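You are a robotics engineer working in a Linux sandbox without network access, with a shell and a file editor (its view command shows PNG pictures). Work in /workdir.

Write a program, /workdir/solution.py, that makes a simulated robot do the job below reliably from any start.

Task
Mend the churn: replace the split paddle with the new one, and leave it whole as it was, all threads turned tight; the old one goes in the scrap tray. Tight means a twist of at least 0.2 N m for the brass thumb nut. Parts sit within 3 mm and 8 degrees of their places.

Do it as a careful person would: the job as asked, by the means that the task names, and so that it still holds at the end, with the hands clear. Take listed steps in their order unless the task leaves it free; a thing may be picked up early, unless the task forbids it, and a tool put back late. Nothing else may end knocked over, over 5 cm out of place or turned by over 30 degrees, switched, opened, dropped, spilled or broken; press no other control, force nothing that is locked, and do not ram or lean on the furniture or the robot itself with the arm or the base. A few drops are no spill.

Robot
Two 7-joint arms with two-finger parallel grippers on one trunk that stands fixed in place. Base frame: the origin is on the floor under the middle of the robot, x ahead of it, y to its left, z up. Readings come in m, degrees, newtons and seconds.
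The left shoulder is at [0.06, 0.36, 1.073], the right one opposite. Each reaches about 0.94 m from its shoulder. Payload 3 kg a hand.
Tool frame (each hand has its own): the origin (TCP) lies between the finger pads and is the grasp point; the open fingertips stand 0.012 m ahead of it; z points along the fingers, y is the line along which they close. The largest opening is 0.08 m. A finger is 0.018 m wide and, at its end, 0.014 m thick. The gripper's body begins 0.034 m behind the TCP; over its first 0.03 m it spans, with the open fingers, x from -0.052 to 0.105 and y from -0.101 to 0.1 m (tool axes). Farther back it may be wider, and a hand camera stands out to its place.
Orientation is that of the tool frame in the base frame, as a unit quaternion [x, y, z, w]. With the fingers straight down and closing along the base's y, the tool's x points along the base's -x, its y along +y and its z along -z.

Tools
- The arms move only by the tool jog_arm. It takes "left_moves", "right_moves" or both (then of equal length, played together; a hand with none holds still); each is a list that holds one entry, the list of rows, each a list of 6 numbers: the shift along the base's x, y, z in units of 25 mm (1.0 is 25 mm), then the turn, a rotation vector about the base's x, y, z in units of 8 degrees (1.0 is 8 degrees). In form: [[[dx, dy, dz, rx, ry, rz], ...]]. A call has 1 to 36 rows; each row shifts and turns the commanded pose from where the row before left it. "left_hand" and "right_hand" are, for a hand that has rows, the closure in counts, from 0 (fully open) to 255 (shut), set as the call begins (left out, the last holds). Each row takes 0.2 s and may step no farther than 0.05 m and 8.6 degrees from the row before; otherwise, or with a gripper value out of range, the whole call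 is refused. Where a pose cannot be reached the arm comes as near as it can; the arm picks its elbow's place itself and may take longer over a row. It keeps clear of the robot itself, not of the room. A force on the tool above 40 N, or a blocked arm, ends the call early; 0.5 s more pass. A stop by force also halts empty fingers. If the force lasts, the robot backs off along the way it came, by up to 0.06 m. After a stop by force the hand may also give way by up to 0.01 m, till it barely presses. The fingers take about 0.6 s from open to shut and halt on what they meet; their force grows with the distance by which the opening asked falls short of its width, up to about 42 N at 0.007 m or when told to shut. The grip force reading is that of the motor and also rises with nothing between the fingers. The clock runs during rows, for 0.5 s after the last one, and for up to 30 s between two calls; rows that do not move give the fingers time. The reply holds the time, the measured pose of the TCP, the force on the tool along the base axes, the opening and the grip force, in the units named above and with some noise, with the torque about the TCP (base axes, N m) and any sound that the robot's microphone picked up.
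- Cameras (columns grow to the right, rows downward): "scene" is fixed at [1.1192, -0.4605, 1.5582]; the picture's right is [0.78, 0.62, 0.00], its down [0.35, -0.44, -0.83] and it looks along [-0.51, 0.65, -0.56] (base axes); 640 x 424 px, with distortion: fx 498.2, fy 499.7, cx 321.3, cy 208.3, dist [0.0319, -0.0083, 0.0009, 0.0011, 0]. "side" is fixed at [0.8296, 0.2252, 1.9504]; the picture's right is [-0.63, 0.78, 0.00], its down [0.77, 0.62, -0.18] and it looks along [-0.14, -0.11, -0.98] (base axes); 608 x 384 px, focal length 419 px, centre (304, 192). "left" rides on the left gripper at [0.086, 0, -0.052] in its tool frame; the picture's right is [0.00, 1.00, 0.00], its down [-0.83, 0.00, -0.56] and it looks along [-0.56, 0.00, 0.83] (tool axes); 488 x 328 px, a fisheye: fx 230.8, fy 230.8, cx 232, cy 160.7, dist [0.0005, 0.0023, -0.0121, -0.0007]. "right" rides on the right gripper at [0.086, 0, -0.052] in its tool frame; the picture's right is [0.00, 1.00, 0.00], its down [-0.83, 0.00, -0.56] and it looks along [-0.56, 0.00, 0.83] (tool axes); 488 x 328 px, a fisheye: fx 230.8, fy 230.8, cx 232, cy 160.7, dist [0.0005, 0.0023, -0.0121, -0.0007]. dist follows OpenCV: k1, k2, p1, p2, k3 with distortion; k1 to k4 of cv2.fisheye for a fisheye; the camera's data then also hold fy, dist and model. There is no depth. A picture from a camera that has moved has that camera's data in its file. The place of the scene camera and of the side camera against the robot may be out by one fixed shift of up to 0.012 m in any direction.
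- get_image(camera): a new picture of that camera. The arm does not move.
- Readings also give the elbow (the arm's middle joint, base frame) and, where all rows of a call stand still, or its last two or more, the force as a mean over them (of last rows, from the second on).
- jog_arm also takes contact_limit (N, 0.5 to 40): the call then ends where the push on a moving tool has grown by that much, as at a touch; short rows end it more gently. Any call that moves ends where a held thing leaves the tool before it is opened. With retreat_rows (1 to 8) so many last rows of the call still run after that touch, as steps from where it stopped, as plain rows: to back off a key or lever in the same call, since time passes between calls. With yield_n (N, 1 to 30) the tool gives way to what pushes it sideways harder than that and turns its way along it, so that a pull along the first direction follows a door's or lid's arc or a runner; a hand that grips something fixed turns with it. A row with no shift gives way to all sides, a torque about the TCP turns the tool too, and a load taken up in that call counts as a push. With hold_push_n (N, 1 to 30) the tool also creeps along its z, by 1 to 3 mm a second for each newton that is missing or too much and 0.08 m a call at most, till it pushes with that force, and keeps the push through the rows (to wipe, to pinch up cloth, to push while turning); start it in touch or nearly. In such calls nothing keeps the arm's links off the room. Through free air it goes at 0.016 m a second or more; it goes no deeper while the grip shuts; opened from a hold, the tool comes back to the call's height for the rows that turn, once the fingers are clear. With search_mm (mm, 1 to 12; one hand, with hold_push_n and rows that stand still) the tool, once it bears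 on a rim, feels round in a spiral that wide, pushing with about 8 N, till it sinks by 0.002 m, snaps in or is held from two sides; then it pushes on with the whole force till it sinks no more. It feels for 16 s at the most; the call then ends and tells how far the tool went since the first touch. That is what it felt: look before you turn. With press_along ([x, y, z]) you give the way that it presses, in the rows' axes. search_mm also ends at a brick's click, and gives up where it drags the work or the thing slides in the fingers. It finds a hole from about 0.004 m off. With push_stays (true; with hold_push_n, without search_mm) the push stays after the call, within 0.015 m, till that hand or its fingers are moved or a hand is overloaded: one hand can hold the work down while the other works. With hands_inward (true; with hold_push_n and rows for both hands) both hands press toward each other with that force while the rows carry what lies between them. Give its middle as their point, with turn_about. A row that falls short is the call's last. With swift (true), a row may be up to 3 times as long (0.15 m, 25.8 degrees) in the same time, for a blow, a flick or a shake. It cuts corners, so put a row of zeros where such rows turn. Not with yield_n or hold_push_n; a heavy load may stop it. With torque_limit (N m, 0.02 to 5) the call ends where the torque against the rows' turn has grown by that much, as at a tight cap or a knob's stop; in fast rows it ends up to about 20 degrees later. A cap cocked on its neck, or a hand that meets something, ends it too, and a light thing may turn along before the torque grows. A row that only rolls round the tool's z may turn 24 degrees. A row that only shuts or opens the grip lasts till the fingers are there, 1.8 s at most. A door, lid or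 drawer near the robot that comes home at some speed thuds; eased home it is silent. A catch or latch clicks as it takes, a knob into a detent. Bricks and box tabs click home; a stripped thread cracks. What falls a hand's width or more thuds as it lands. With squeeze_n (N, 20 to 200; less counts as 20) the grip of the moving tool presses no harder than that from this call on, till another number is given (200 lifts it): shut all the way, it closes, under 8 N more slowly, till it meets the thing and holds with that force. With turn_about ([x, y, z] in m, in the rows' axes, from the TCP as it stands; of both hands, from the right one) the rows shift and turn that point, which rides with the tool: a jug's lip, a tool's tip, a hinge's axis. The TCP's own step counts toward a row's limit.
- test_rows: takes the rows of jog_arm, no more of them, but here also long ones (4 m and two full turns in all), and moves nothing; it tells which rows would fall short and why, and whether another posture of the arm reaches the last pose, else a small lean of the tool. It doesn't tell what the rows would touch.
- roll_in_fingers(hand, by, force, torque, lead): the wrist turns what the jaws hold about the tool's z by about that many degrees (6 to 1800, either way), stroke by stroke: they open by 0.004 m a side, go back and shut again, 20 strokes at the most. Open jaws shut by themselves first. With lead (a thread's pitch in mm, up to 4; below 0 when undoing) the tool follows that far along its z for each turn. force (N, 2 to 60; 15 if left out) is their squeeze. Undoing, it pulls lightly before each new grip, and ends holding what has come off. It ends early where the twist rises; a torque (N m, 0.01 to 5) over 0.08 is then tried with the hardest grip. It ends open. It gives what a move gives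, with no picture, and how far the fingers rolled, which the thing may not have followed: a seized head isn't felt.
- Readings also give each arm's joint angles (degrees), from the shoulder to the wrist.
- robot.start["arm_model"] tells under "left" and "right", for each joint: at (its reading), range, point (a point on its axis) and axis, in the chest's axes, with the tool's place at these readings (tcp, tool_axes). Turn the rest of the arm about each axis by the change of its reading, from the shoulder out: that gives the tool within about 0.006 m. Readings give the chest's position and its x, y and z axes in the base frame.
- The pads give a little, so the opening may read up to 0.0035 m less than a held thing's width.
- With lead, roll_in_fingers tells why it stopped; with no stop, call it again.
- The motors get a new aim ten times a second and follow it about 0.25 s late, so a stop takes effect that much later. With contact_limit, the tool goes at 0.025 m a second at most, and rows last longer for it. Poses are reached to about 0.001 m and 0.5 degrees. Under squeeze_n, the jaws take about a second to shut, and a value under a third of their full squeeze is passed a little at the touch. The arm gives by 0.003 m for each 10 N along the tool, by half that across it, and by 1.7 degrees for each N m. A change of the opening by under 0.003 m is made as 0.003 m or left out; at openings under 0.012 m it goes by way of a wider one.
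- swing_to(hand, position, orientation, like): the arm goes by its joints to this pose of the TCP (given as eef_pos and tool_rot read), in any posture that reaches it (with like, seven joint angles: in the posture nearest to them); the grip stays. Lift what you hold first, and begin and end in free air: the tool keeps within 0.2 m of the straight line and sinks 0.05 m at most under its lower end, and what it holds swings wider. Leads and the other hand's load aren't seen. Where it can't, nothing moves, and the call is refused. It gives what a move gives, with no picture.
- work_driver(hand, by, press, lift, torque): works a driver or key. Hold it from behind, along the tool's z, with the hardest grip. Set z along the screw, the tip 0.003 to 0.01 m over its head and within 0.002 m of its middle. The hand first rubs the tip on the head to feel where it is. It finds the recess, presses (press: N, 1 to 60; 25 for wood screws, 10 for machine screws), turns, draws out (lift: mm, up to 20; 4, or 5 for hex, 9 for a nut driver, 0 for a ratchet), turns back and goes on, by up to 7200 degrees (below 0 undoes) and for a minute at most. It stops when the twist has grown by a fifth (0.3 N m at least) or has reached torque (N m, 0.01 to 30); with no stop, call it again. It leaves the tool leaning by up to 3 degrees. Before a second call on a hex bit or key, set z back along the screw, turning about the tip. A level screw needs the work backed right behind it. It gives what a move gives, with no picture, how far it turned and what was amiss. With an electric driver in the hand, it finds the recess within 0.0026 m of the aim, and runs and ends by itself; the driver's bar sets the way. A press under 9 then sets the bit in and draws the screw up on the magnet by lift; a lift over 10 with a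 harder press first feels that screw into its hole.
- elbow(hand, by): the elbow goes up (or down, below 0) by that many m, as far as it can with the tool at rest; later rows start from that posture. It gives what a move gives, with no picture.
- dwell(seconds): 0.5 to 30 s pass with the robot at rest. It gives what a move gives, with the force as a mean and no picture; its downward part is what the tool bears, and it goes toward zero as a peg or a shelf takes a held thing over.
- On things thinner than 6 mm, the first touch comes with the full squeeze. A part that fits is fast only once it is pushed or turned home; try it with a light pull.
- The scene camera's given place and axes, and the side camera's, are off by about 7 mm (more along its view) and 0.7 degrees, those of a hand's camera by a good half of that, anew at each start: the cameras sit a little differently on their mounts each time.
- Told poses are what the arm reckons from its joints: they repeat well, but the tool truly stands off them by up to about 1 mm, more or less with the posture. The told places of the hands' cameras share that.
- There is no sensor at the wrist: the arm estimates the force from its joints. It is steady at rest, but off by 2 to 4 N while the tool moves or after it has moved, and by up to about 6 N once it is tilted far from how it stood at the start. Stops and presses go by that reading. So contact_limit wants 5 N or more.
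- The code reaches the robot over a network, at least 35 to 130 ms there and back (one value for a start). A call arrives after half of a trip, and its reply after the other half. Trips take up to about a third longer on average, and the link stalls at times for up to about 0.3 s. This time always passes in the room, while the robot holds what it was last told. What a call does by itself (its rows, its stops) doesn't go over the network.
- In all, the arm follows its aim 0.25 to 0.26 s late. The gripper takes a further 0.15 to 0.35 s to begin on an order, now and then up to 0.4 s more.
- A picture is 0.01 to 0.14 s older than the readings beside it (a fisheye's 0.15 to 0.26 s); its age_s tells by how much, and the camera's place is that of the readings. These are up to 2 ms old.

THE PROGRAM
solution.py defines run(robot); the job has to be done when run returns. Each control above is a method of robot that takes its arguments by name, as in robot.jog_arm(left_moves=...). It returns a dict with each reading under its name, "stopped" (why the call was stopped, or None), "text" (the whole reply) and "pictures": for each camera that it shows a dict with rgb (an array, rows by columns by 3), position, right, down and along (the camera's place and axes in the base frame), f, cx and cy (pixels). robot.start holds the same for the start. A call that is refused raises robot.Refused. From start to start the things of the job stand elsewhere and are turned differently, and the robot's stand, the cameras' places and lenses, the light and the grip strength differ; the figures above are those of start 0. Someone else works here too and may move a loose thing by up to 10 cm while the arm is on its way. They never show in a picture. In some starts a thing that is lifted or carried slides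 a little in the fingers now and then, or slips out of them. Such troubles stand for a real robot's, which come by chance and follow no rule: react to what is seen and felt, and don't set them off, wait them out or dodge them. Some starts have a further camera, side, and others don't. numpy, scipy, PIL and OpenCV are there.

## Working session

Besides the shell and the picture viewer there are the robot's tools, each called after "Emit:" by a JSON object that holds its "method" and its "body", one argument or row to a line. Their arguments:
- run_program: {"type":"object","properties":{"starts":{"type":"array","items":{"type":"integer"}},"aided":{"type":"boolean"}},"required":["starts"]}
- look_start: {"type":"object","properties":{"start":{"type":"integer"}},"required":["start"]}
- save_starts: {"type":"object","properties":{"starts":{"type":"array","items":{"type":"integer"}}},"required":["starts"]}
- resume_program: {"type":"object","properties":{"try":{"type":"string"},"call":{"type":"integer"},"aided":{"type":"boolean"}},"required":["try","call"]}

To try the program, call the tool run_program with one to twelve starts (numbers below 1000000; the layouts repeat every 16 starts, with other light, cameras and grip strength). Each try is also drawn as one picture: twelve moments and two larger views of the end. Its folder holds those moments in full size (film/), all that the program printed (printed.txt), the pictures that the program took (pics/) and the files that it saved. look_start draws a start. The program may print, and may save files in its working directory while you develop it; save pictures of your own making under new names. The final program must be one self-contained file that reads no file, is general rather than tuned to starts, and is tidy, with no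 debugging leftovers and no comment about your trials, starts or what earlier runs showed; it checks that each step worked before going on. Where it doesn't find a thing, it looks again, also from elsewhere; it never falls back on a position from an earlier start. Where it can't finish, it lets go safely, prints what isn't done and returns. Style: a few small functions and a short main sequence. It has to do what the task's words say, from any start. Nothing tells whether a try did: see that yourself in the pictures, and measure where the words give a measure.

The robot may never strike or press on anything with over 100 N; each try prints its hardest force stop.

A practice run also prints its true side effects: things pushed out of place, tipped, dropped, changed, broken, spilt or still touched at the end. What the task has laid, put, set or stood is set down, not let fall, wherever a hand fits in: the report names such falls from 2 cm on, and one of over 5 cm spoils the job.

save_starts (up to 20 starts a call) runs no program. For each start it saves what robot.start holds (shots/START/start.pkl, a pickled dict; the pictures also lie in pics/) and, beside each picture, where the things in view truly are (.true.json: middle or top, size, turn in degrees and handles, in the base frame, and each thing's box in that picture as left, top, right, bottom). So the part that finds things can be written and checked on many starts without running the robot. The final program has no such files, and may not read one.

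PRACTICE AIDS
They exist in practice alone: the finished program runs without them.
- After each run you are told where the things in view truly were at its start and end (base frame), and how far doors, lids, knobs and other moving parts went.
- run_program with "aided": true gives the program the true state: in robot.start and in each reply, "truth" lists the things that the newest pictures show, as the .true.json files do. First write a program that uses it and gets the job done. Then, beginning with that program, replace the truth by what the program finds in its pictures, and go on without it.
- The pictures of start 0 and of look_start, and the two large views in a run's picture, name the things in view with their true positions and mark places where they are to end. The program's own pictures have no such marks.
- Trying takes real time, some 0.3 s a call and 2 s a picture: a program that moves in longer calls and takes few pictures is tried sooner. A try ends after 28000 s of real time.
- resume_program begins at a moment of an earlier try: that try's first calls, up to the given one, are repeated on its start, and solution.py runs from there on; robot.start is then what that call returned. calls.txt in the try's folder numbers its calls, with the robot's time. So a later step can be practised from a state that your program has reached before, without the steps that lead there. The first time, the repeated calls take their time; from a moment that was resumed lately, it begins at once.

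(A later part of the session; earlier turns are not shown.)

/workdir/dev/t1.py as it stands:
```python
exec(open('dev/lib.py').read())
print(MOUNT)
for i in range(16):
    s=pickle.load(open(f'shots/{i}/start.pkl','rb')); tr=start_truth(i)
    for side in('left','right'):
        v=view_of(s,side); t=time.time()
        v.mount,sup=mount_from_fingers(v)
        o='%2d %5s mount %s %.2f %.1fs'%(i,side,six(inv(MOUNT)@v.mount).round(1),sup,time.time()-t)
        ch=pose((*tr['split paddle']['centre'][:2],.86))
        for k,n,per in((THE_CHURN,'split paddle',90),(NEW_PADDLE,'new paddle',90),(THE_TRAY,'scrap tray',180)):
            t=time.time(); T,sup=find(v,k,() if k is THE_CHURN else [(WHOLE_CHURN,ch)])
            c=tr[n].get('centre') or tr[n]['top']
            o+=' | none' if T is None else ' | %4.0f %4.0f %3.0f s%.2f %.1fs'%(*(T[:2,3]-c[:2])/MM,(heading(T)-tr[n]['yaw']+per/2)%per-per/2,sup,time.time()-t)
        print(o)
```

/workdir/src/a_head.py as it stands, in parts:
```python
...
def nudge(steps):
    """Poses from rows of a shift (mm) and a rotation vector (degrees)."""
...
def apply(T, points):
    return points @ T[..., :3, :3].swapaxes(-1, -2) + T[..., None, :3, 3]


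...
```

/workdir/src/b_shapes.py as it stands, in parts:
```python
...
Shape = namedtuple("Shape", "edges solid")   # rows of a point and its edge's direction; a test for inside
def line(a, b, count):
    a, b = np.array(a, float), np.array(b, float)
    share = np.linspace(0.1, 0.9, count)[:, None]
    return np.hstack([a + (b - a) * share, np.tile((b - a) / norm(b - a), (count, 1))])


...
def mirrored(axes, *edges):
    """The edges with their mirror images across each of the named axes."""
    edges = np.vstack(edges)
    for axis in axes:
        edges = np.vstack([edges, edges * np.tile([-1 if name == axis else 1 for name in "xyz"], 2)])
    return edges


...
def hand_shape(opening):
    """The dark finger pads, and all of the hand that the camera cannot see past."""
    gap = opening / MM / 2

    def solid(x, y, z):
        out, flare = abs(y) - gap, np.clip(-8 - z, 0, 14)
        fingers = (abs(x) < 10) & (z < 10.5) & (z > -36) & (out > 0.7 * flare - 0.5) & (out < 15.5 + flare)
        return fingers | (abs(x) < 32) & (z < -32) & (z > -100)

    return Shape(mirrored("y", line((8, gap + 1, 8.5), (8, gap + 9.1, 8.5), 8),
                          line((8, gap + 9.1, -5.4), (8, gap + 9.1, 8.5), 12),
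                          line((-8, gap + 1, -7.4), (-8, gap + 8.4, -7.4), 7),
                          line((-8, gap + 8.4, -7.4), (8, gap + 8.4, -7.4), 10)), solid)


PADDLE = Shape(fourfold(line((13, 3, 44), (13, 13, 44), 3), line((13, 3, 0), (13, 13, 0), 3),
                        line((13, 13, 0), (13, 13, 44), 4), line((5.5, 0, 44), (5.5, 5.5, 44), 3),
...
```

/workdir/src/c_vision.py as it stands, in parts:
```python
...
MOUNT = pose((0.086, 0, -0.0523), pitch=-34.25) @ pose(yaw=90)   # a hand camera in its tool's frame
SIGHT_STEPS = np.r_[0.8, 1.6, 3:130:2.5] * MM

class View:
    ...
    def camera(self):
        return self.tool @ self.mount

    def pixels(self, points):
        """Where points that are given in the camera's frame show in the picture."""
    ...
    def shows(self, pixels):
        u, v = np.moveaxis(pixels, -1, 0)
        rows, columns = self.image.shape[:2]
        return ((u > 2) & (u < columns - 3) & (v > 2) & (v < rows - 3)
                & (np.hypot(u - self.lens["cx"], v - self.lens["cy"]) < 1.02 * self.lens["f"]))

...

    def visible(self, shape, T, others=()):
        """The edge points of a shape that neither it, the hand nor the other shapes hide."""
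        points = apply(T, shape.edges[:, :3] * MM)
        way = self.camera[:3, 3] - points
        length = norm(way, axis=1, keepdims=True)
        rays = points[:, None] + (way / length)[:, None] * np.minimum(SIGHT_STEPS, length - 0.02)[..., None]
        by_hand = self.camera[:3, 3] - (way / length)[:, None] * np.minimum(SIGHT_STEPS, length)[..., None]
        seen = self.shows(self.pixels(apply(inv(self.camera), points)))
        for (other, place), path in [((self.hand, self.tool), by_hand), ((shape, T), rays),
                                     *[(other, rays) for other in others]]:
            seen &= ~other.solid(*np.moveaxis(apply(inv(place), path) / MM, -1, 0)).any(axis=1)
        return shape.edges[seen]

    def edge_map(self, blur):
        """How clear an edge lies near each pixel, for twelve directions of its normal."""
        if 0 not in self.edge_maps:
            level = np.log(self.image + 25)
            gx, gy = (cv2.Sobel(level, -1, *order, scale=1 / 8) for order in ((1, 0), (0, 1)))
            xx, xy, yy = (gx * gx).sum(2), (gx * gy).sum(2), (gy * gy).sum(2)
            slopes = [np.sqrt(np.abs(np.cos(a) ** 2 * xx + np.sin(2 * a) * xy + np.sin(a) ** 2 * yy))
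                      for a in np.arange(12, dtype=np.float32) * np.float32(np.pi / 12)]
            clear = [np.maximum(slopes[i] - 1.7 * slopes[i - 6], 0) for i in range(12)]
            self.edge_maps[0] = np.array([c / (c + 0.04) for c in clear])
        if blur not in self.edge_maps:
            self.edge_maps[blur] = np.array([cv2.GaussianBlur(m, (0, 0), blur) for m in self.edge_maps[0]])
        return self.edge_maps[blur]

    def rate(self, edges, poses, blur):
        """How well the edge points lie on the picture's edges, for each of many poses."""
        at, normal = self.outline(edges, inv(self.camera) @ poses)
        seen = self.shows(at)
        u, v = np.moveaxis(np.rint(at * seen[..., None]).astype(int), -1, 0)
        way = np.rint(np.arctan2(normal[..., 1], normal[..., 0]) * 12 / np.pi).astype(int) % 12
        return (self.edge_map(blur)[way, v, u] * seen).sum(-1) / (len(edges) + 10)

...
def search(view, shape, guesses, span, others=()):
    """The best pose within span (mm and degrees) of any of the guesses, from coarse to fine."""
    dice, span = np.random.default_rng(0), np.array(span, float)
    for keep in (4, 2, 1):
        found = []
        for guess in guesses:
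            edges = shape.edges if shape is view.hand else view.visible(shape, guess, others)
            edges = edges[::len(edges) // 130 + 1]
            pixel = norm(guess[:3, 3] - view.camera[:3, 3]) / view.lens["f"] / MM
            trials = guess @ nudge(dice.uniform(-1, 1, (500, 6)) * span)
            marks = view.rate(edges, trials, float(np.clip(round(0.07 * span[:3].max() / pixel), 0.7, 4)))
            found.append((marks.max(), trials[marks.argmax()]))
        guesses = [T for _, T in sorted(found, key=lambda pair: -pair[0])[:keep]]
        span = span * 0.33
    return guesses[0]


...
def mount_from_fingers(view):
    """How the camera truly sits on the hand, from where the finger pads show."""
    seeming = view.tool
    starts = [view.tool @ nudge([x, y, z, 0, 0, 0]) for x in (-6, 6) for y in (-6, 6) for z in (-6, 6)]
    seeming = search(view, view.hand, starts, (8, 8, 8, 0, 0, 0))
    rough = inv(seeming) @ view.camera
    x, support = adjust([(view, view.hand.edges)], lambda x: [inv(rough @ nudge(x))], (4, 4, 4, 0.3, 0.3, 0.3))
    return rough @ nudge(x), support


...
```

```bash
cd /workdir; python3 - <<'E'
import re
s=open('src/b_shapes.py').read()
a=s.index('    return Shape(mirrored("y", line((8,'); b=s.index('PADDLE = Shape')
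s=s[:a]+'''    return Shape(mirrored("y", line((9.4, gap + 1, 8.2), (9.4, gap + 9.4, 8.2), 8),
                          line((9.4, gap + 9.4, -5), (9.4, gap + 9.4, 8.2), 12),
                          line((-7.6, gap + 1, -7.05), (-7.6, gap + 8.15, -7.05), 7),
                          line((-7.6, gap + 8.15, -7.05), (9.4, gap + 8.15, -7.05), 10)), solid)


'''+s[b:]
open('src/b_shapes.py','w').write(s)
s=open('src/c_vision.py').read()
a=s.index('    def visible('); b=s.index('    def edge_map')
s=s[:a]+'''    def in_sight(self, points, others=()):
        """Which points show in the picture, hidden neither by the hand nor by the placed shapes."""
        eye = self.camera[:3, 3]
        length = norm(points - eye, axis=-1)[..., None, None]
        way = (points - eye)[..., None, :] / length
        seen = self.shows(self.pixels(apply(inv(self.camera), points)))
        for shape, T, steps in [(self.hand, self.tool, np.minimum(HAND_STEPS, length)),
                                *[(shape, T, np.maximum(length - SIGHT_STEPS, 0.02)) for shape, T in others]]:
            seen &= ~shape.solid(*np.moveaxis(apply(inv(T), eye + way * steps) / MM, -1, 0)).any(axis=-1)
        return seen

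    def visible(self, shape, T, others=(), stride=1):
        edges = shape.edges[::stride]
        if shape is self.hand:
            return edges
        return edges[self.in_sight(apply(T, edges[:, :3] * MM), [(shape, T), *others])]

'''+s[b:]
s=s.replace("SIGHT_STEPS = np.r_[0.8, 1.6, 3:130:2.5] * MM","SIGHT_STEPS = np.r_[0.8, 1.6, 3:130:2.5][:, None] * MM   # from a point toward the camera\nHAND_STEPS = np.r_[55:120:5][:, None] * MM               # from the camera toward a point")
s=s.replace("        return (self.edge_map(blur)[way, v, u] * seen).sum(-1) / (len(edges) + 10)","        return (self.edge_map(blur)[way, v, u] * seen - 0.1).sum(-1) / np.sqrt(len(edges) + 10)")
s=s.replace("""            edges = shape.edges if shape is view.hand else view.visible(shape, guess, others)
            edges = edges[::len(edges) // 130 + 1]
""","""            edges = view.visible(shape, guess, others, stride=len(shape.edges) // 250 + 1)
""")
s=s.replace("        seen = self.shows(at)\n        colour","        seen = self.in_sight(places)\n        colour")
s=s.replace("""    seeming = view.tool
    starts = [view.tool @ nudge([x, y, z, 0, 0, 0]) for x in (-6, 6) for y in (-6, 6) for z in (-6, 6)]
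    seeming = search(view, view.hand, starts, (8, 8, 8, 0, 0, 0))
""","""    starts = [view.tool @ nudge([x, y, z, 0, 0, 0]) for x in (-12, 0, 12) for y in (-12, 0, 12) for z in (-12, 0, 12)]
    seeming = search(view, view.hand, starts, (7, 7, 7, 0, 0, 0))
""")
open('src/c_vision.py','w').write(s)
E
python3 dev/t1.py | tail -32
```

```text
 0  left mount [ 0.1 -0.9 -6.   0.   0.   0. ] 0.99 0.4s |    1    0  -1 s0.64 0.8s |    2    0   1 s0.80 0.4s |    4    2  -0 s0.90 0.7s
 0 right mount [ 1.4 -0.8  2.   0.  -0.1 -0.1] 0.96 0.3s |   -3   -3  -0 s0.68 0.8s |   -3   -2   0 s0.74 0.4s |   -3   -6  -0 s0.69 0.7s
 1  left mount [ 1.9  0.7 -1.6  0.  -0.1 -0.2] 1.00 0.3s |   -2   -1  -0 s0.72 0.8s |   -2   -1   0 s0.74 0.4s |    0   -2   0 s0.59 0.8s
 1 right mount [ 2.8  0.2 -2.7  0.  -0.  -0.1] 1.00 0.3s | -204   -6   8 s0.31 0.8s |   -1   -3   0 s0.77 0.5s |   -1   -7  -1 s0.67 0.5s
 2  left mount [-1.9  1.7 -1.4  0.   0.  -0.1] 1.00 0.3s |   -0   -1  -0 s0.73 0.9s |    0   -1  -0 s0.77 0.4s |    1   -1   0 s0.90 0.7s
 2 right mount [ 0.2  0.4 -7.7 -0.  -0.2 -0.3] 0.96 0.3s |   -0   -0  -0 s0.73 0.6s |   -1   -1  -1 s0.74 0.4s |   -2   -2   2 s0.57 0.6s
 3  left mount [ 0.5  0.8  0.8  0.  -0.1 -0.3] 0.99 0.3s |    1   -4  -1 s0.74 0.6s |    2   -6  -0 s0.65 0.3s |    2   -4   1 s0.70 0.6s
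 3 right mount [-1.2 -0.1  9.   0.   0.   0.1] 0.97 0.2s |  335  390  20 s0.52 0.7s |    0    1   0 s0.81 0.4s |   -1    3   0 s0.67 0.5s
 4  left mount [-0.3  1.8  4.  -0.   0.  -0. ] 0.89 0.3s |   -3   -5  -2 s0.69 0.9s |   -5   -8  -1 s0.77 0.4s |   -0   -6  -0 s0.67 0.5s
 4 right mount [ 7.   2.1 -6.3 -0.   0.   0. ] 0.99 0.3s |  355  478  -3 s0.34 0.6s |   -1   -6  -0 s0.73 0.4s |   -4   -9  -1 s0.53 0.5s
 5  left mount [ 1.2  0.8  0.8  0.  -0.2 -0.4] 1.00 0.3s |   -3   -0   0 s0.81 0.7s |   -4    0  -0 s0.86 0.4s |   -5   -0  -0 s0.69 1.0s
 5 right mount [-3.1  3.5 -2.   0.  -0.  -0. ] 1.00 0.3s |   -2    0   0 s0.77 0.6s |  126  229  -7 s0.53 0.4s |   -4    0  -0 s0.70 0.5s
 6  left mount [ 2.9 -1.5  0.   0.  -0.1 -0.2] 1.00 0.3s |   -2   -2  -1 s0.75 0.8s |   -3   -3   1 s0.83 0.4s |   -0   -4   0 s0.65 0.5s
 6 right mount [ 1.5 -2.7  3.2  0.  -0.  -0.1] 0.93 0.3s |    1   -1  -0 s0.69 0.7s |    0   -2   0 s0.74 0.4s |    1   -4  -0 s0.65 0.6s
 7  left mount [ 1.7  2.1 -5.4  0.   0.   0.1] 0.99 0.3s |   -4    1  -0 s0.75 0.9s |   -5    2  -0 s0.76 0.4s |  -10   -1  -0 s0.58 0.5s
 7 right mount [ 0.8  1.  -1.9 -0.  -0.  -0.1] 0.92 0.2s |   -1   -2  -0 s0.61 0.8s |   -1   -3  -0 s0.71 0.4s |   -2   -7  -0 s0.63 0.6s
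 8  left mount [ 0.4 -1.3  2.8 -0.   0.2  0.2] 1.00 0.3s |   -2   -3  -1 s0.58 0.7s |   -2   -5  -0 s0.63 0.4s |   -4   -4  -0 s0.56 0.7s
 8 right mount [ 6.6 -0.7 18.6  0.1 -0.   0.1] 0.99 0.3s |  -36  -39   6 s0.27 0.8s |   -3   -1   0 s0.83 0.4s |   -3   -2   0 s0.61 0.5s
 9  left mount [-2.7 -0.5  1.9  0.   0.   0.1] 0.95 0.3s |    1   -3  -0 s0.53 0.8s |    4   -5  -1 s0.74 0.3s |    4   -4  -0 s0.58 0.6s
 9 right mount [-7.  -1.4  0.   0.  -0.1 -0.1] 0.97 0.3s | -196   81  -7 s0.32 0.7s |   -2   -0  -2 s0.74 0.5s |   -4   -2  -1 s0.67 0.5s
10  left mount [-4.7 -4.   2.1  0.  -0.1 -0.2] 0.84 0.2s |    1   -2  -2 s0.64 0.9s |    1   -2  -0 s0.72 0.4s |    4   -2   1 s0.76 0.5s
10 right mount [-2.3 -3.  -1.1  0.   0.1  0.2] 0.96 0.3s |  -33  -50  34 s0.31 0.8s |   -0   -1  -0 s0.77 0.4s |    1    1   1 s0.67 0.7s
11  left mount [-1.9  0.2 -1.6  0.  -0.1 -0.1] 1.00 0.3s |    1    1   0 s0.77 0.7s |    2    1   0 s0.80 0.4s |   -1    1   0 s0.82 0.7s
11 right mount [-3.5  4.3  1.6  0.  -0.  -0. ] 1.00 0.3s |   -3   -2   0 s0.71 0.7s |   -6   -1   1 s0.76 0.4s |   -6   -5  -1 s0.72 0.7s
12  left mount [-1.5 -1.8  0.1  0.  -0.  -0. ] 1.00 0.3s |   -1   -1   0 s0.74 0.8s |   -1   -1  -1 s0.78 0.4s |   -3   -1   0 s0.76 1.0s
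12 right mount [ 5.8  0.   0.9 -0.  -0.1 -0.1] 0.99 0.3s |  386  468   6 s0.38 0.9s | -174   31  31 s0.49 0.4s |   -5  -14  -1 s0.57 0.7s
13  left mount [ 1.1 -0.2  2.4  0.  -0.  -0.2] 1.00 0.3s |    1   -2   0 s0.68 0.8s |    1   -3  -0 s0.64 0.4s |    0   -2  -0 s0.81 0.8s
13 right mount [ 2.5  1.7 -2.2  0.  -0.  -0.1] 0.99 0.3s |    2   -2   0 s0.69 0.8s |    1   -4  -0 s0.77 0.4s |    1   -6  -0 s0.57 0.6s
14  left mount [ 1.3 -0.3 -0.3  0.   0.2  0.4] 1.00 0.3s |   -3   -3  -0 s0.70 0.9s |   -5   -6  -0 s0.84 0.4s |   -6   -5  -0 s0.76 0.8s
14 right mount [ -1.9  -1.9 -11.    0.    0.    0. ] 1.00 0.3s |   -1   -2   0 s0.71 0.8s |   -2   -2  -0 s0.81 0.4s |   -4   -4   0 s0.62 0.7s
15  left mount [-2.5  2.8 -5.2 -0.   0.   0.1] 1.00 0.3s |   -2    0   0 s0.68 0.7s |   -2    2   0 s0.84 0.3s |   -4    0   0 s0.56 0.6s
15 right mount [ 0.2  3.2 -7.3  0.  -0.1 -0.2] 0.96 0.3s |   -3   -1   0 s0.70 0.8s |   -4   -1   0 s0.83 0.4s |   -3   -1  -1 s0.70 0.6s
```

```bash
cd /workdir; ls; ls dev src runs; cat src/a_head.py src/b_shapes.py
```

```text
dev
pics
runs
shots
solution.py
src
start0
view
dev:
base.py
e1.py
e2.py
e3.py
e4.py
e5.py
e6.py
lib.py
m1.py
m2.py
m3.py
m4.py
m5.py
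m6.py
mont.py
sheet.py
t1.py
vis0.py
zoom.py

runs:
002_start0
003_start0
004_start0
005_start0
006_start0
007_start0

src:
a_head.py
b_shapes.py
c_vision.py
"""Mend the churn: undo the thumb nut, scrap the split paddle, fit the new one and turn the nut tight.

The parts are found by laying edge models over the hand cameras' pictures.
Poses are 4 x 4 matrices in the base frame; a part's origin is the middle of its foot.
"""
from collections import namedtuple

import cv2
import numpy as np
from numpy.linalg import inv, norm
from scipy.spatial.transform import Rotation

MM = 0.001
TABLE_Z = 0.86
BENCH = ((0.45, 1.05), (-0.50, 0.70))   # the x and y range in which things are looked for


class Trouble(Exception):
    """A step that cannot be finished."""


# ---------------------------------------------------------------- poses

def pose(place=(0, 0, 0), yaw=0.0, pitch=0.0, roll=0.0):
    T = np.eye(4)
    T[:3, :3] = Rotation.from_euler("ZYX", [yaw, pitch, roll], degrees=True).as_matrix()
    T[:3, 3] = place
    return T


def nudge(steps):
    """Poses from rows of a shift (mm) and a rotation vector (degrees)."""
    steps = np.asarray(steps, float)
    T = np.tile(np.eye(4), steps.shape[:-1] + (1, 1))
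    T[..., :3, :3] = Rotation.from_rotvec(steps[..., 3:], degrees=True).as_matrix()
    T[..., :3, 3] = steps[..., :3] * MM
    return T


def apply(T, points):
    return points @ T[..., :3, :3].swapaxes(-1, -2) + T[..., None, :3, 3]


def raised(T, height):
    return pose((0, 0, height)) @ T


def heading(T):
    return np.degrees(np.arctan2(T[1, 0], T[0, 0]))


def tilt(T):
    return np.degrees(np.arccos(np.clip(T[2, 2], -1, 1)))


def apart(A, B):
    """The level distance between two poses."""
    return norm(A[:2, 3] - B[:2, 3])


DOWN = pose(pitch=180)   # fingers straight down, the camera on the robot's side


# ---------------------------------------------------------------- shapes (in mm)

Shape = namedtuple("Shape", "edges solid")   # rows of a point and its edge's direction; a test for inside


def line(a, b, count):
    a, b = np.array(a, float), np.array(b, float)
    share = np.linspace(0.1, 0.9, count)[:, None]
    return np.hstack([a + (b - a) * share, np.tile((b - a) / norm(b - a), (count, 1))])


def ring(radius, z, count):
    angle = np.arange(count) * 2 * np.pi / count
    c, s, level = np.cos(angle), np.sin(angle), np.zeros(count)
    return np.c_[radius * c, radius * s, level + z, -s, c, level]


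def mirrored(axes, *edges):
    """The edges with their mirror images across each of the named axes."""
    edges = np.vstack(edges)
    for axis in axes:
        edges = np.vstack([edges, edges * np.tile([-1 if name == axis else 1 for name in "xyz"], 2)])
    return edges


def fourfold(*edges):
    edges = mirrored("xy", *edges)
    return np.vstack([edges, edges[:, [1, 0, 2, 4, 3, 5]]])


def paddle_solid(x, y, z):
    near, far = np.minimum(abs(x), abs(y)), np.maximum(abs(x), abs(y))
    corner = np.hypot(np.maximum(far - 35, 0), np.maximum(abs(z - 22) - 14, 0))
    return (far > 5.8) & ((far < 12.6) & (abs(z - 22) < 21.6) | (near < 2.5) & (corner < 7.2))


def nut_solid(x, y, z):
    radius = np.hypot(x, y)
    return (abs(z - 9) < 8.7) & (radius > 4.3) & (radius < np.where(z > 6.3, 13.4, 9.6))


def churn_solid(x, y, z):
    x, y, radius = abs(x), abs(y), np.hypot(x, y)
    lid = (radius < 51.8) & (z > 72.3) & (z < np.where(radius > 49.3, 85.7, 75))
    clamps = (x < 12) & (y > 46.6) & (y < 62.8) & (abs(z - 87) < 1.3)
    posts = (x < 35) & (y > 35) & (y < 62) & (z < 72)
    return lid | clamps | posts | (np.maximum(x, y) < 4.5) & (z < 160)


def tray_solid(x, y, z):
    return (abs(x) < 79) & (abs(y) < 69) & (z < np.where((abs(x) > 75) | (abs(y) > 65), 21, 3))


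def hand_shape(opening):
    """The dark finger pads, and all of the hand that the camera cannot see past."""
    gap = opening / MM / 2

    def solid(x, y, z):
        out, flare = abs(y) - gap, np.clip(-8 - z, 0, 14)
        fingers = (abs(x) < 10) & (z < 10.5) & (z > -36) & (out > 0.7 * flare - 0.5) & (out < 15.5 + flare)
        return fingers | (abs(x) < 32) & (z < -32) & (z > -100)

    return Shape(mirrored("y", line((9.4, gap + 1, 8.2), (9.4, gap + 9.4, 8.2), 8),
                          line((9.4, gap + 9.4, -5), (9.4, gap + 9.4, 8.2), 12),
                          line((-7.6, gap + 1, -7.05), (-7.6, gap + 8.15, -7.05), 7),
                          line((-7.6, gap + 8.15, -7.05), (9.4, gap + 8.15, -7.05), 10)), solid)


PADDLE = Shape(fourfold(line((13, 3, 44), (13, 13, 44), 3), line((13, 3, 0), (13, 13, 0), 3),
                        line((13, 13, 0), (13, 13, 44), 4), line((5.5, 0, 44), (5.5, 5.5, 44), 3),
                        line((13, 2.9, 44), (36, 2.9, 44), 7), line((13, 2.9, 0.4), (36, 2.9, 0.4), 7),
                        line((43, 2.9, 7), (43, 2.9, 37), 7), line((39.3, 2.9, 42.8), (41.8, 2.9, 40.3), 2),
                        line((39.3, 2.9, 1.4), (41.8, 2.9, 3.9), 2)), paddle_solid)
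NUT = Shape(np.vstack([ring(13.8, 18, 40), ring(4, 18, 20), ring(13.8, 6, 40), ring(10, 0, 28)]), nut_solid)
CHURN = Shape(np.vstack([ring(52.2, 86, 64), ring(49, 86, 64), ring(52.2, 72, 64), mirrored(
    "xy", line((12.3, 46.2, 88.7), (12.3, 63.2, 88.7), 5), line((0, 63.2, 88.7), (12.3, 63.2, 88.7), 3),
    line((0, 46.2, 88.7), (12.3, 46.2, 88.7), 3), line((50.3, 0, 10), (50.3, 75.1, 10), 12),
    line((0, 75.1, 10), (50.3, 75.1, 10), 8))]), churn_solid)
TRAY = Shape(mirrored("xy", line((80, 0, 22), (80, 62, 22), 12), line((0, 70, 22), (72, 70, 22), 14),
                      line((80, 0, 1), (80, 62, 1), 12), line((0, 70, 1), (72, 70, 1), 14)), tray_solid)

PADDLE_SEAT = pose((0, 0, 0.104))   # in the churn's frame
NUT_SEAT = pose((0, 0, 0.148))


def joined(*parts):
    """One shape from pairs of a shape and its pose; the poses only shift upward."""
    lifts = [(shape, T[2, 3] / MM) for shape, T in parts]
    return Shape(np.vstack([shape.edges + [0, 0, lift, 0, 0, 0] for shape, lift in lifts]),
                 lambda x, y, z: np.any([shape.solid(x, y, z - lift) for shape, lift in lifts], axis=0))


WHOLE_CHURN = joined((CHURN, pose()), (PADDLE, PADDLE_SEAT), (NUT, NUT_SEAT))
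```

```bash
cd /workdir; cat src/c_vision.py; cat dev/lib.py dev/t1.py
```

```text
# ---------------------------------------------------------------- seeing

MOUNT = pose((0.086, 0, -0.0523), pitch=-34.25) @ pose(yaw=90)   # a hand camera in its tool's frame
SIGHT_STEPS = np.r_[0.8, 1.6, 3:130:2.5][:, None] * MM   # from a point toward the camera
HAND_STEPS = np.r_[55:120:5][:, None] * MM               # from the camera toward a point


class View:
    """A hand camera's picture, with the pose and the opening of its hand."""

    def __init__(self, picture, tool, opening, mount):
        self.lens, self.tool, self.hand, self.mount = picture, tool, hand_shape(opening), mount
        self.image = cv2.GaussianBlur(picture["rgb"].astype(np.float32), (0, 0), 0.6)
        self.edge_maps = {}

    @property
    def camera(self):
        return self.tool @ self.mount

    def pixels(self, points):
        """Where points that are given in the camera's frame show in the picture."""
        x, y, z = np.moveaxis(points, -1, 0)
        off = np.hypot(x, y) + 1e-9
        angle = np.minimum(np.arctan2(off, z), 1.3)
        scale = angle * np.polyval(np.r_[self.lens["dist"][::-1], 1], angle * angle) / off
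        return np.stack([self.lens["cx"] + self.lens["f"] * x * scale,
                         self.lens["cy"] + self.lens["fy"] * y * scale], -1)

    def shows(self, pixels):
        u, v = np.moveaxis(pixels, -1, 0)
        rows, columns = self.image.shape[:2]
        return ((u > 2) & (u < columns - 3) & (v > 2) & (v < rows - 3)
                & (np.hypot(u - self.lens["cx"], v - self.lens["cy"]) < 1.02 * self.lens["f"]))

    def sample(self, pixels):
        return cv2.remap(self.image, pixels.astype(np.float32), None, cv2.INTER_CUBIC,
                         borderMode=cv2.BORDER_REPLICATE)

    def outline(self, edges, in_camera):
        """Each edge point's pixel and the edge's normal there."""
        at = self.pixels(apply(in_camera, edges[:, :3] * MM))
        along = self.pixels(apply(in_camera, (edges[:, :3] + 0.1 * edges[:, 3:]) * MM)) - at
        return at, along[..., ::-1] * [-1, 1] / (norm(along, axis=-1, keepdims=True) + 1e-9)

    def in_sight(self, points, others=()):
        """Which points show in the picture, hidden neither by the hand nor by the placed shapes."""
        eye = self.camera[:3, 3]
        length = norm(points - eye, axis=-1)[..., None, None]
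        way = (points - eye)[..., None, :] / length
        seen = self.shows(self.pixels(apply(inv(self.camera), points)))
        for shape, T, steps in [(self.hand, self.tool, np.minimum(HAND_STEPS, length)),
                                *[(shape, T, np.maximum(length - SIGHT_STEPS, 0.02)) for shape, T in others]]:
            seen &= ~shape.solid(*np.moveaxis(apply(inv(T), eye + way * steps) / MM, -1, 0)).any(axis=-1)
        return seen

    def visible(self, shape, T, others=(), stride=1):
        edges = shape.edges[::stride]
        if shape is self.hand:
            return edges
        return edges[self.in_sight(apply(T, edges[:, :3] * MM), [(shape, T), *others])]

    def edge_map(self, blur):
        """How clear an edge lies near each pixel, for twelve directions of its normal."""
        if 0 not in self.edge_maps:
            level = np.log(self.image + 25)
            gx, gy = (cv2.Sobel(level, -1, *order, scale=1 / 8) for order in ((1, 0), (0, 1)))
            xx, xy, yy = (gx * gx).sum(2), (gx * gy).sum(2), (gy * gy).sum(2)
            slopes = [np.sqrt(np.abs(np.cos(a) ** 2 * xx + np.sin(2 * a) * xy + np.sin(a) ** 2 * yy))
                      for a in np.arange(12, dtype=np.float32) * np.float32(np.pi / 12)]
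            clear = [np.maximum(slopes[i] - 1.7 * slopes[i - 6], 0) for i in range(12)]
            self.edge_maps[0] = np.array([c / (c + 0.04) for c in clear])
        if blur not in self.edge_maps:
            self.edge_maps[blur] = np.array([cv2.GaussianBlur(m, (0, 0), blur) for m in self.edge_maps[0]])
        return self.edge_maps[blur]

    def rate(self, edges, poses, blur):
        """How well the edge points lie on the picture's edges, for each of many poses."""
        at, normal = self.outline(edges, inv(self.camera) @ poses)
        seen = self.shows(at)
        u, v = np.moveaxis(np.rint(at * seen[..., None]).astype(int), -1, 0)
        way = np.rint(np.arctan2(normal[..., 1], normal[..., 0]) * 12 / np.pi).astype(int) % 12
        return (self.edge_map(blur)[way, v, u] * seen - 0.1).sum(-1) / np.sqrt(len(edges) + 10)

    def snap(self, edges, in_camera, reach):
        """The picture's edge within reach (pixels) of each edge point: its pixel, normal and weight."""
        at, normal = self.outline(edges, in_camera)
        offsets = np.arange(-reach - 1, reach + 1.1, 0.5)
        across = at[:, None] + normal[:, None] * offsets[:, None]
        profile = np.mean([self.sample(across + side * (normal[:, ::-1] * [-1, 1])[:, None])
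                           for side in (-1, 0, 1)], axis=0)
        slope = norm(profile[:, 2:] - profile[:, :-2], axis=2)
        before, peak, after = slope[:, :-2], slope[:, 1:-1], slope[:, 2:]
        weight = np.where((peak > before) & (peak >= after) & (peak > 4), peak / (peak + 12), 0)
        exact = offsets[2:-2] + 0.25 * np.clip((before - after) / np.minimum(before - 2 * peak + after, -1e-6), -1, 1)
        best = np.arange(len(at)), (weight * np.exp(-1.4 * (exact / reach) ** 2)).argmax(axis=1)
        return at + normal * exact[best][:, None], normal, weight[best] * self.shows(at)

    def top_view(self, height, cell=0.004):
        """The bench from above at this height: each cell's place, log colour and whether it is in sight."""
        x, y = np.meshgrid(np.arange(*BENCH[0], cell), np.arange(*BENCH[1], cell), indexing="ij")
        places = np.dstack([x, y, np.full_like(x, TABLE_Z + height)])
        at = self.pixels(apply(inv(self.camera), places))
        seen = self.in_sight(places)
        colour = np.log(np.maximum(self.sample(at), 0) + 8)
        middle = seen & (abs(x - 0.78) < 0.14) & (abs(y - 0.1) < 0.4)
        wood = np.percentile(colour[middle], 60, axis=0) if middle.any() else colour.mean(axis=(0, 1))
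        return places, colour - wood, seen


def search(view, shape, guesses, span, others=()):
    """The best pose within span (mm and degrees) of any of the guesses, from coarse to fine."""
    dice, span = np.random.default_rng(0), np.array(span, float)
    for keep in (4, 2, 1):
        found = []
        for guess in guesses:
            edges = view.visible(shape, guess, others, stride=len(shape.edges) // 250 + 1)
            pixel = norm(guess[:3, 3] - view.camera[:3, 3]) / view.lens["f"] / MM
            trials = guess @ nudge(dice.uniform(-1, 1, (500, 6)) * span)
            marks = view.rate(edges, trials, float(np.clip(round(0.07 * span[:3].max() / pixel), 0.7, 4)))
            found.append((marks.max(), trials[marks.argmax()]))
        guesses = [T for _, T in sorted(found, key=lambda pair: -pair[0])[:keep]]
        span = span * 0.33
    return guesses[0]


def adjust(sightings, in_camera, doubt):
    """Least squares on edges: the numbers x for which in_camera(x) lays each sighting on its picture.

    A sighting is a view with edge points; doubt is how far each number may plausibly be from zero.
    Also gives the share of the edge points that the pictures bear out.
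    """
    doubt = np.array(doubt, float)
    free = np.flatnonzero(doubt)
    x = np.zeros(len(doubt))
    for reach in (4, 3, 2, 1.5, 1.5):
        snaps = [view.snap(edges, T, reach) for (view, edges), T in zip(sightings, in_camera(x))]
        target, normal, weight = (np.concatenate(part) for part in zip(*snaps))

        def misses(numbers):
            at = [view.pixels(apply(T, edges[:, :3] * MM)) for (view, edges), T in zip(sightings, in_camera(numbers))]
            return ((np.concatenate(at) - target) * normal).sum(axis=1)

        miss = misses(x)
        slope = np.stack([misses(x + 0.001 * step) - miss for step in np.diag(doubt)[free]], axis=1) / 0.001
        step = np.zeros(len(free))
        for _ in range(6):
            trust = weight / (1 + ((miss + slope @ step) / (0.3 * reach)) ** 2)
            step = -np.linalg.solve(slope.T @ (slope * trust[:, None]) + np.eye(len(free)),
                                    slope.T @ (trust * miss) + x[free] / doubt[free])
        x[free] += step * doubt[free]
    return x, np.mean((weight > 0.35) & (abs(misses(x)) < 0.8))


def refine(view, shape, T, doubt, others=()):
    """A shape's exact pose near T, and the share of its edges that the picture bears out."""
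    edges = view.visible(shape, T, others)
    if len(edges) < 25:
        return T, 0.0
    x, support = adjust([(view, edges)], lambda x: [inv(view.camera) @ T @ nudge(x)], doubt)
    return T @ nudge(x), support


def mount_from_fingers(view):
    """How the camera truly sits on the hand, from where the finger pads show."""
    starts = [view.tool @ nudge([x, y, z, 0, 0, 0]) for x in (-12, 0, 12) for y in (-12, 0, 12) for z in (-12, 0, 12)]
    seeming = search(view, view.hand, starts, (7, 7, 7, 0, 0, 0))
    rough = inv(seeming) @ view.camera
    x, support = adjust([(view, view.hand.edges)], lambda x: [inv(rough @ nudge(x))], (4, 4, 4, 0.3, 0.3, 0.3))
    return rough @ nudge(x), support


# The colour cues take a log colour relative to the bench's wood.
def darkness(c):
    return np.clip(-c[..., 1] - 0.4, 0, 0.6) * (c[..., 2] - c[..., 0] < 0.7)


def orange(c):
    return np.clip(c[..., 0] - c[..., 2] - 0.15, 0, 0.4) * (c[..., 0] > c[..., 1] + 0.06)


def brassy(c):
    return np.clip(c[..., 1] - c[..., 2] - 0.15, 0, 0.5)


def blue(c):
    return np.clip(c[..., 2] - c[..., 0] - 0.2, 0, 0.5)


# cue, height and radius describe a thing's patch of colour; yaws are the turns worth trying.
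Kind = namedtuple("Kind", "name shape cue height radius yaws")
THE_CHURN = Kind("churn", WHOLE_CHURN, darkness, 0.06, 0.07, range(0, 180, 20))
NEW_PADDLE = Kind("new paddle", PADDLE, orange, 0.025, 0.035, range(0, 90, 15))
OLD_PADDLE = Kind("split paddle", PADDLE, darkness, 0.025, 0.035, range(0, 90, 15))
THE_NUT = Kind("thumb nut", NUT, brassy, 0.01, 0.014, [0])
THE_TRAY = Kind("scrap tray", TRAY, blue, 0.012, 0.07, range(0, 180, 15))


def patches(view, kind, count=4):
    """The places on the bench that stand out most by this kind's colour."""
    places, colour, seen = view.top_view(kind.height)
    cue = (kind.cue(colour) * seen).astype(np.float32)
    size = kind.radius / 0.004
    salience = cv2.GaussianBlur(cue, (0, 0), 0.55 * size) - cv2.GaussianBlur(cue, (0, 0), 1.3 * size)
    peaks = (salience == cv2.dilate(salience, np.ones((int(size) * 2 + 1,) * 2))) & (salience > 0.02)
    return places[peaks][np.argsort(-salience[peaks])][:count, :2]


def find(view, kind, others=()):
    """The pose of a thing that stands on the bench, and how well the picture bears it out."""
    guesses = [pose((*place, TABLE_Z), yaw) for place in patches(view, kind) for yaw in kind.yaws]
    if not guesses:
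        return None, 0.0
    turn = 0.6 * np.diff(kind.yaws).max(initial=0)
    reach = 0.55 * kind.radius / MM
    rough = search(view, kind.shape, guesses, (reach, reach, 0, 0, 0, turn), others)
    return refine(view, kind.shape, rough, (4, 4, 0.3, 0, 0, turn / 3), others)


import glob,pickle,json,time
import numpy as np
np.set_printoptions(precision=4, suppress=True, linewidth=170)
exec(''.join(open(f).read() for f in sorted(glob.glob('/workdir/src/*.py'))))
def tool_of(rep,side):
    T=np.eye(4); T[:3,:3]=Rotation.from_quat(rep[side+'_tool_rot']).as_matrix(); T[:3,3]=rep[side+'_eef_pos']; return T
def view_of(rep,side,mount=None):
    return View(rep['pictures'][side],tool_of(rep,side),rep[side+'_gripper_width'],MOUNT if mount is None else mount)
def start_truth(i):
    d={}
    for f in glob.glob(f'/workdir/shots/{i}/pics/*.true.json'):
        for t in json.load(open(f))['things']: d[t['name']]=t
    return d
def overlay(v,items,sc=2,box=None,text=''):
    im=cv2.resize(v.lens['rgb'][:,:,::-1],None,fx=sc,fy=sc,interpolation=cv2.INTER_CUBIC)
    for it in items:
        shape,T=it[:2]
        if T is None: continue
        e=shape.edges if shape is v.hand else v.visible(shape,T,it[2] if len(it)>2 else ())
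        for u in v.pixels(apply(inv(v.camera)@T,e[:,:3]*MM)): cv2.circle(im,tuple(((u+.5)*sc*16-8).astype(int).tolist()),12,(0,255,0),-1,shift=4)
    if box: im=im[int(box[1]*sc):int(box[3]*sc),int(box[0]*sc):int(box[2]*sc)].copy()
    cv2.putText(im,text,(4,14),0,.5,(0,0,255),1)
    return im
def grid(ims,cols,f='/workdir/view/a.png'):
    ims=list(ims)
    while len(ims)%cols: ims.append(ims[0]*0)
    cv2.imwrite(f,np.vstack([np.hstack(ims[i:i+cols]) for i in range(0,len(ims),cols)]))
def six(T): return np.r_[T[:3,3]/MM,Rotation.from_matrix(T[:3,:3]).as_rotvec(degrees=True)].round(2)
exec(open('dev/lib.py').read())
print(MOUNT)
for i in range(16):
    s=pickle.load(open(f'shots/{i}/start.pkl','rb')); tr=start_truth(i)
    for side in('left','right'):
        v=view_of(s,side); t=time.time()
        v.mount,sup=mount_from_fingers(v)
        o='%2d %5s mount %s %.2f %.1fs'%(i,side,six(inv(MOUNT)@v.mount).round(1),sup,time.time()-t)
        ch=pose((*tr['split paddle']['centre'][:2],.86))
        for k,n,per in((THE_CHURN,'split paddle',90),(NEW_PADDLE,'new paddle',90),(THE_TRAY,'scrap tray',180)):
            t=time.time(); T,sup=find(v,k,() if k is THE_CHURN else [(WHOLE_CHURN,ch)])
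            c=tr[n].get('centre') or tr[n]['top']
            o+=' | none' if T is None else ' | %4.0f %4.0f %3.0f s%.2f %.1fs'%(*(T[:2,3]-c[:2])/MM,(heading(T)-tr[n]['yaw']+per/2)%per-per/2,sup,time.time()-t)
        print(o)
```

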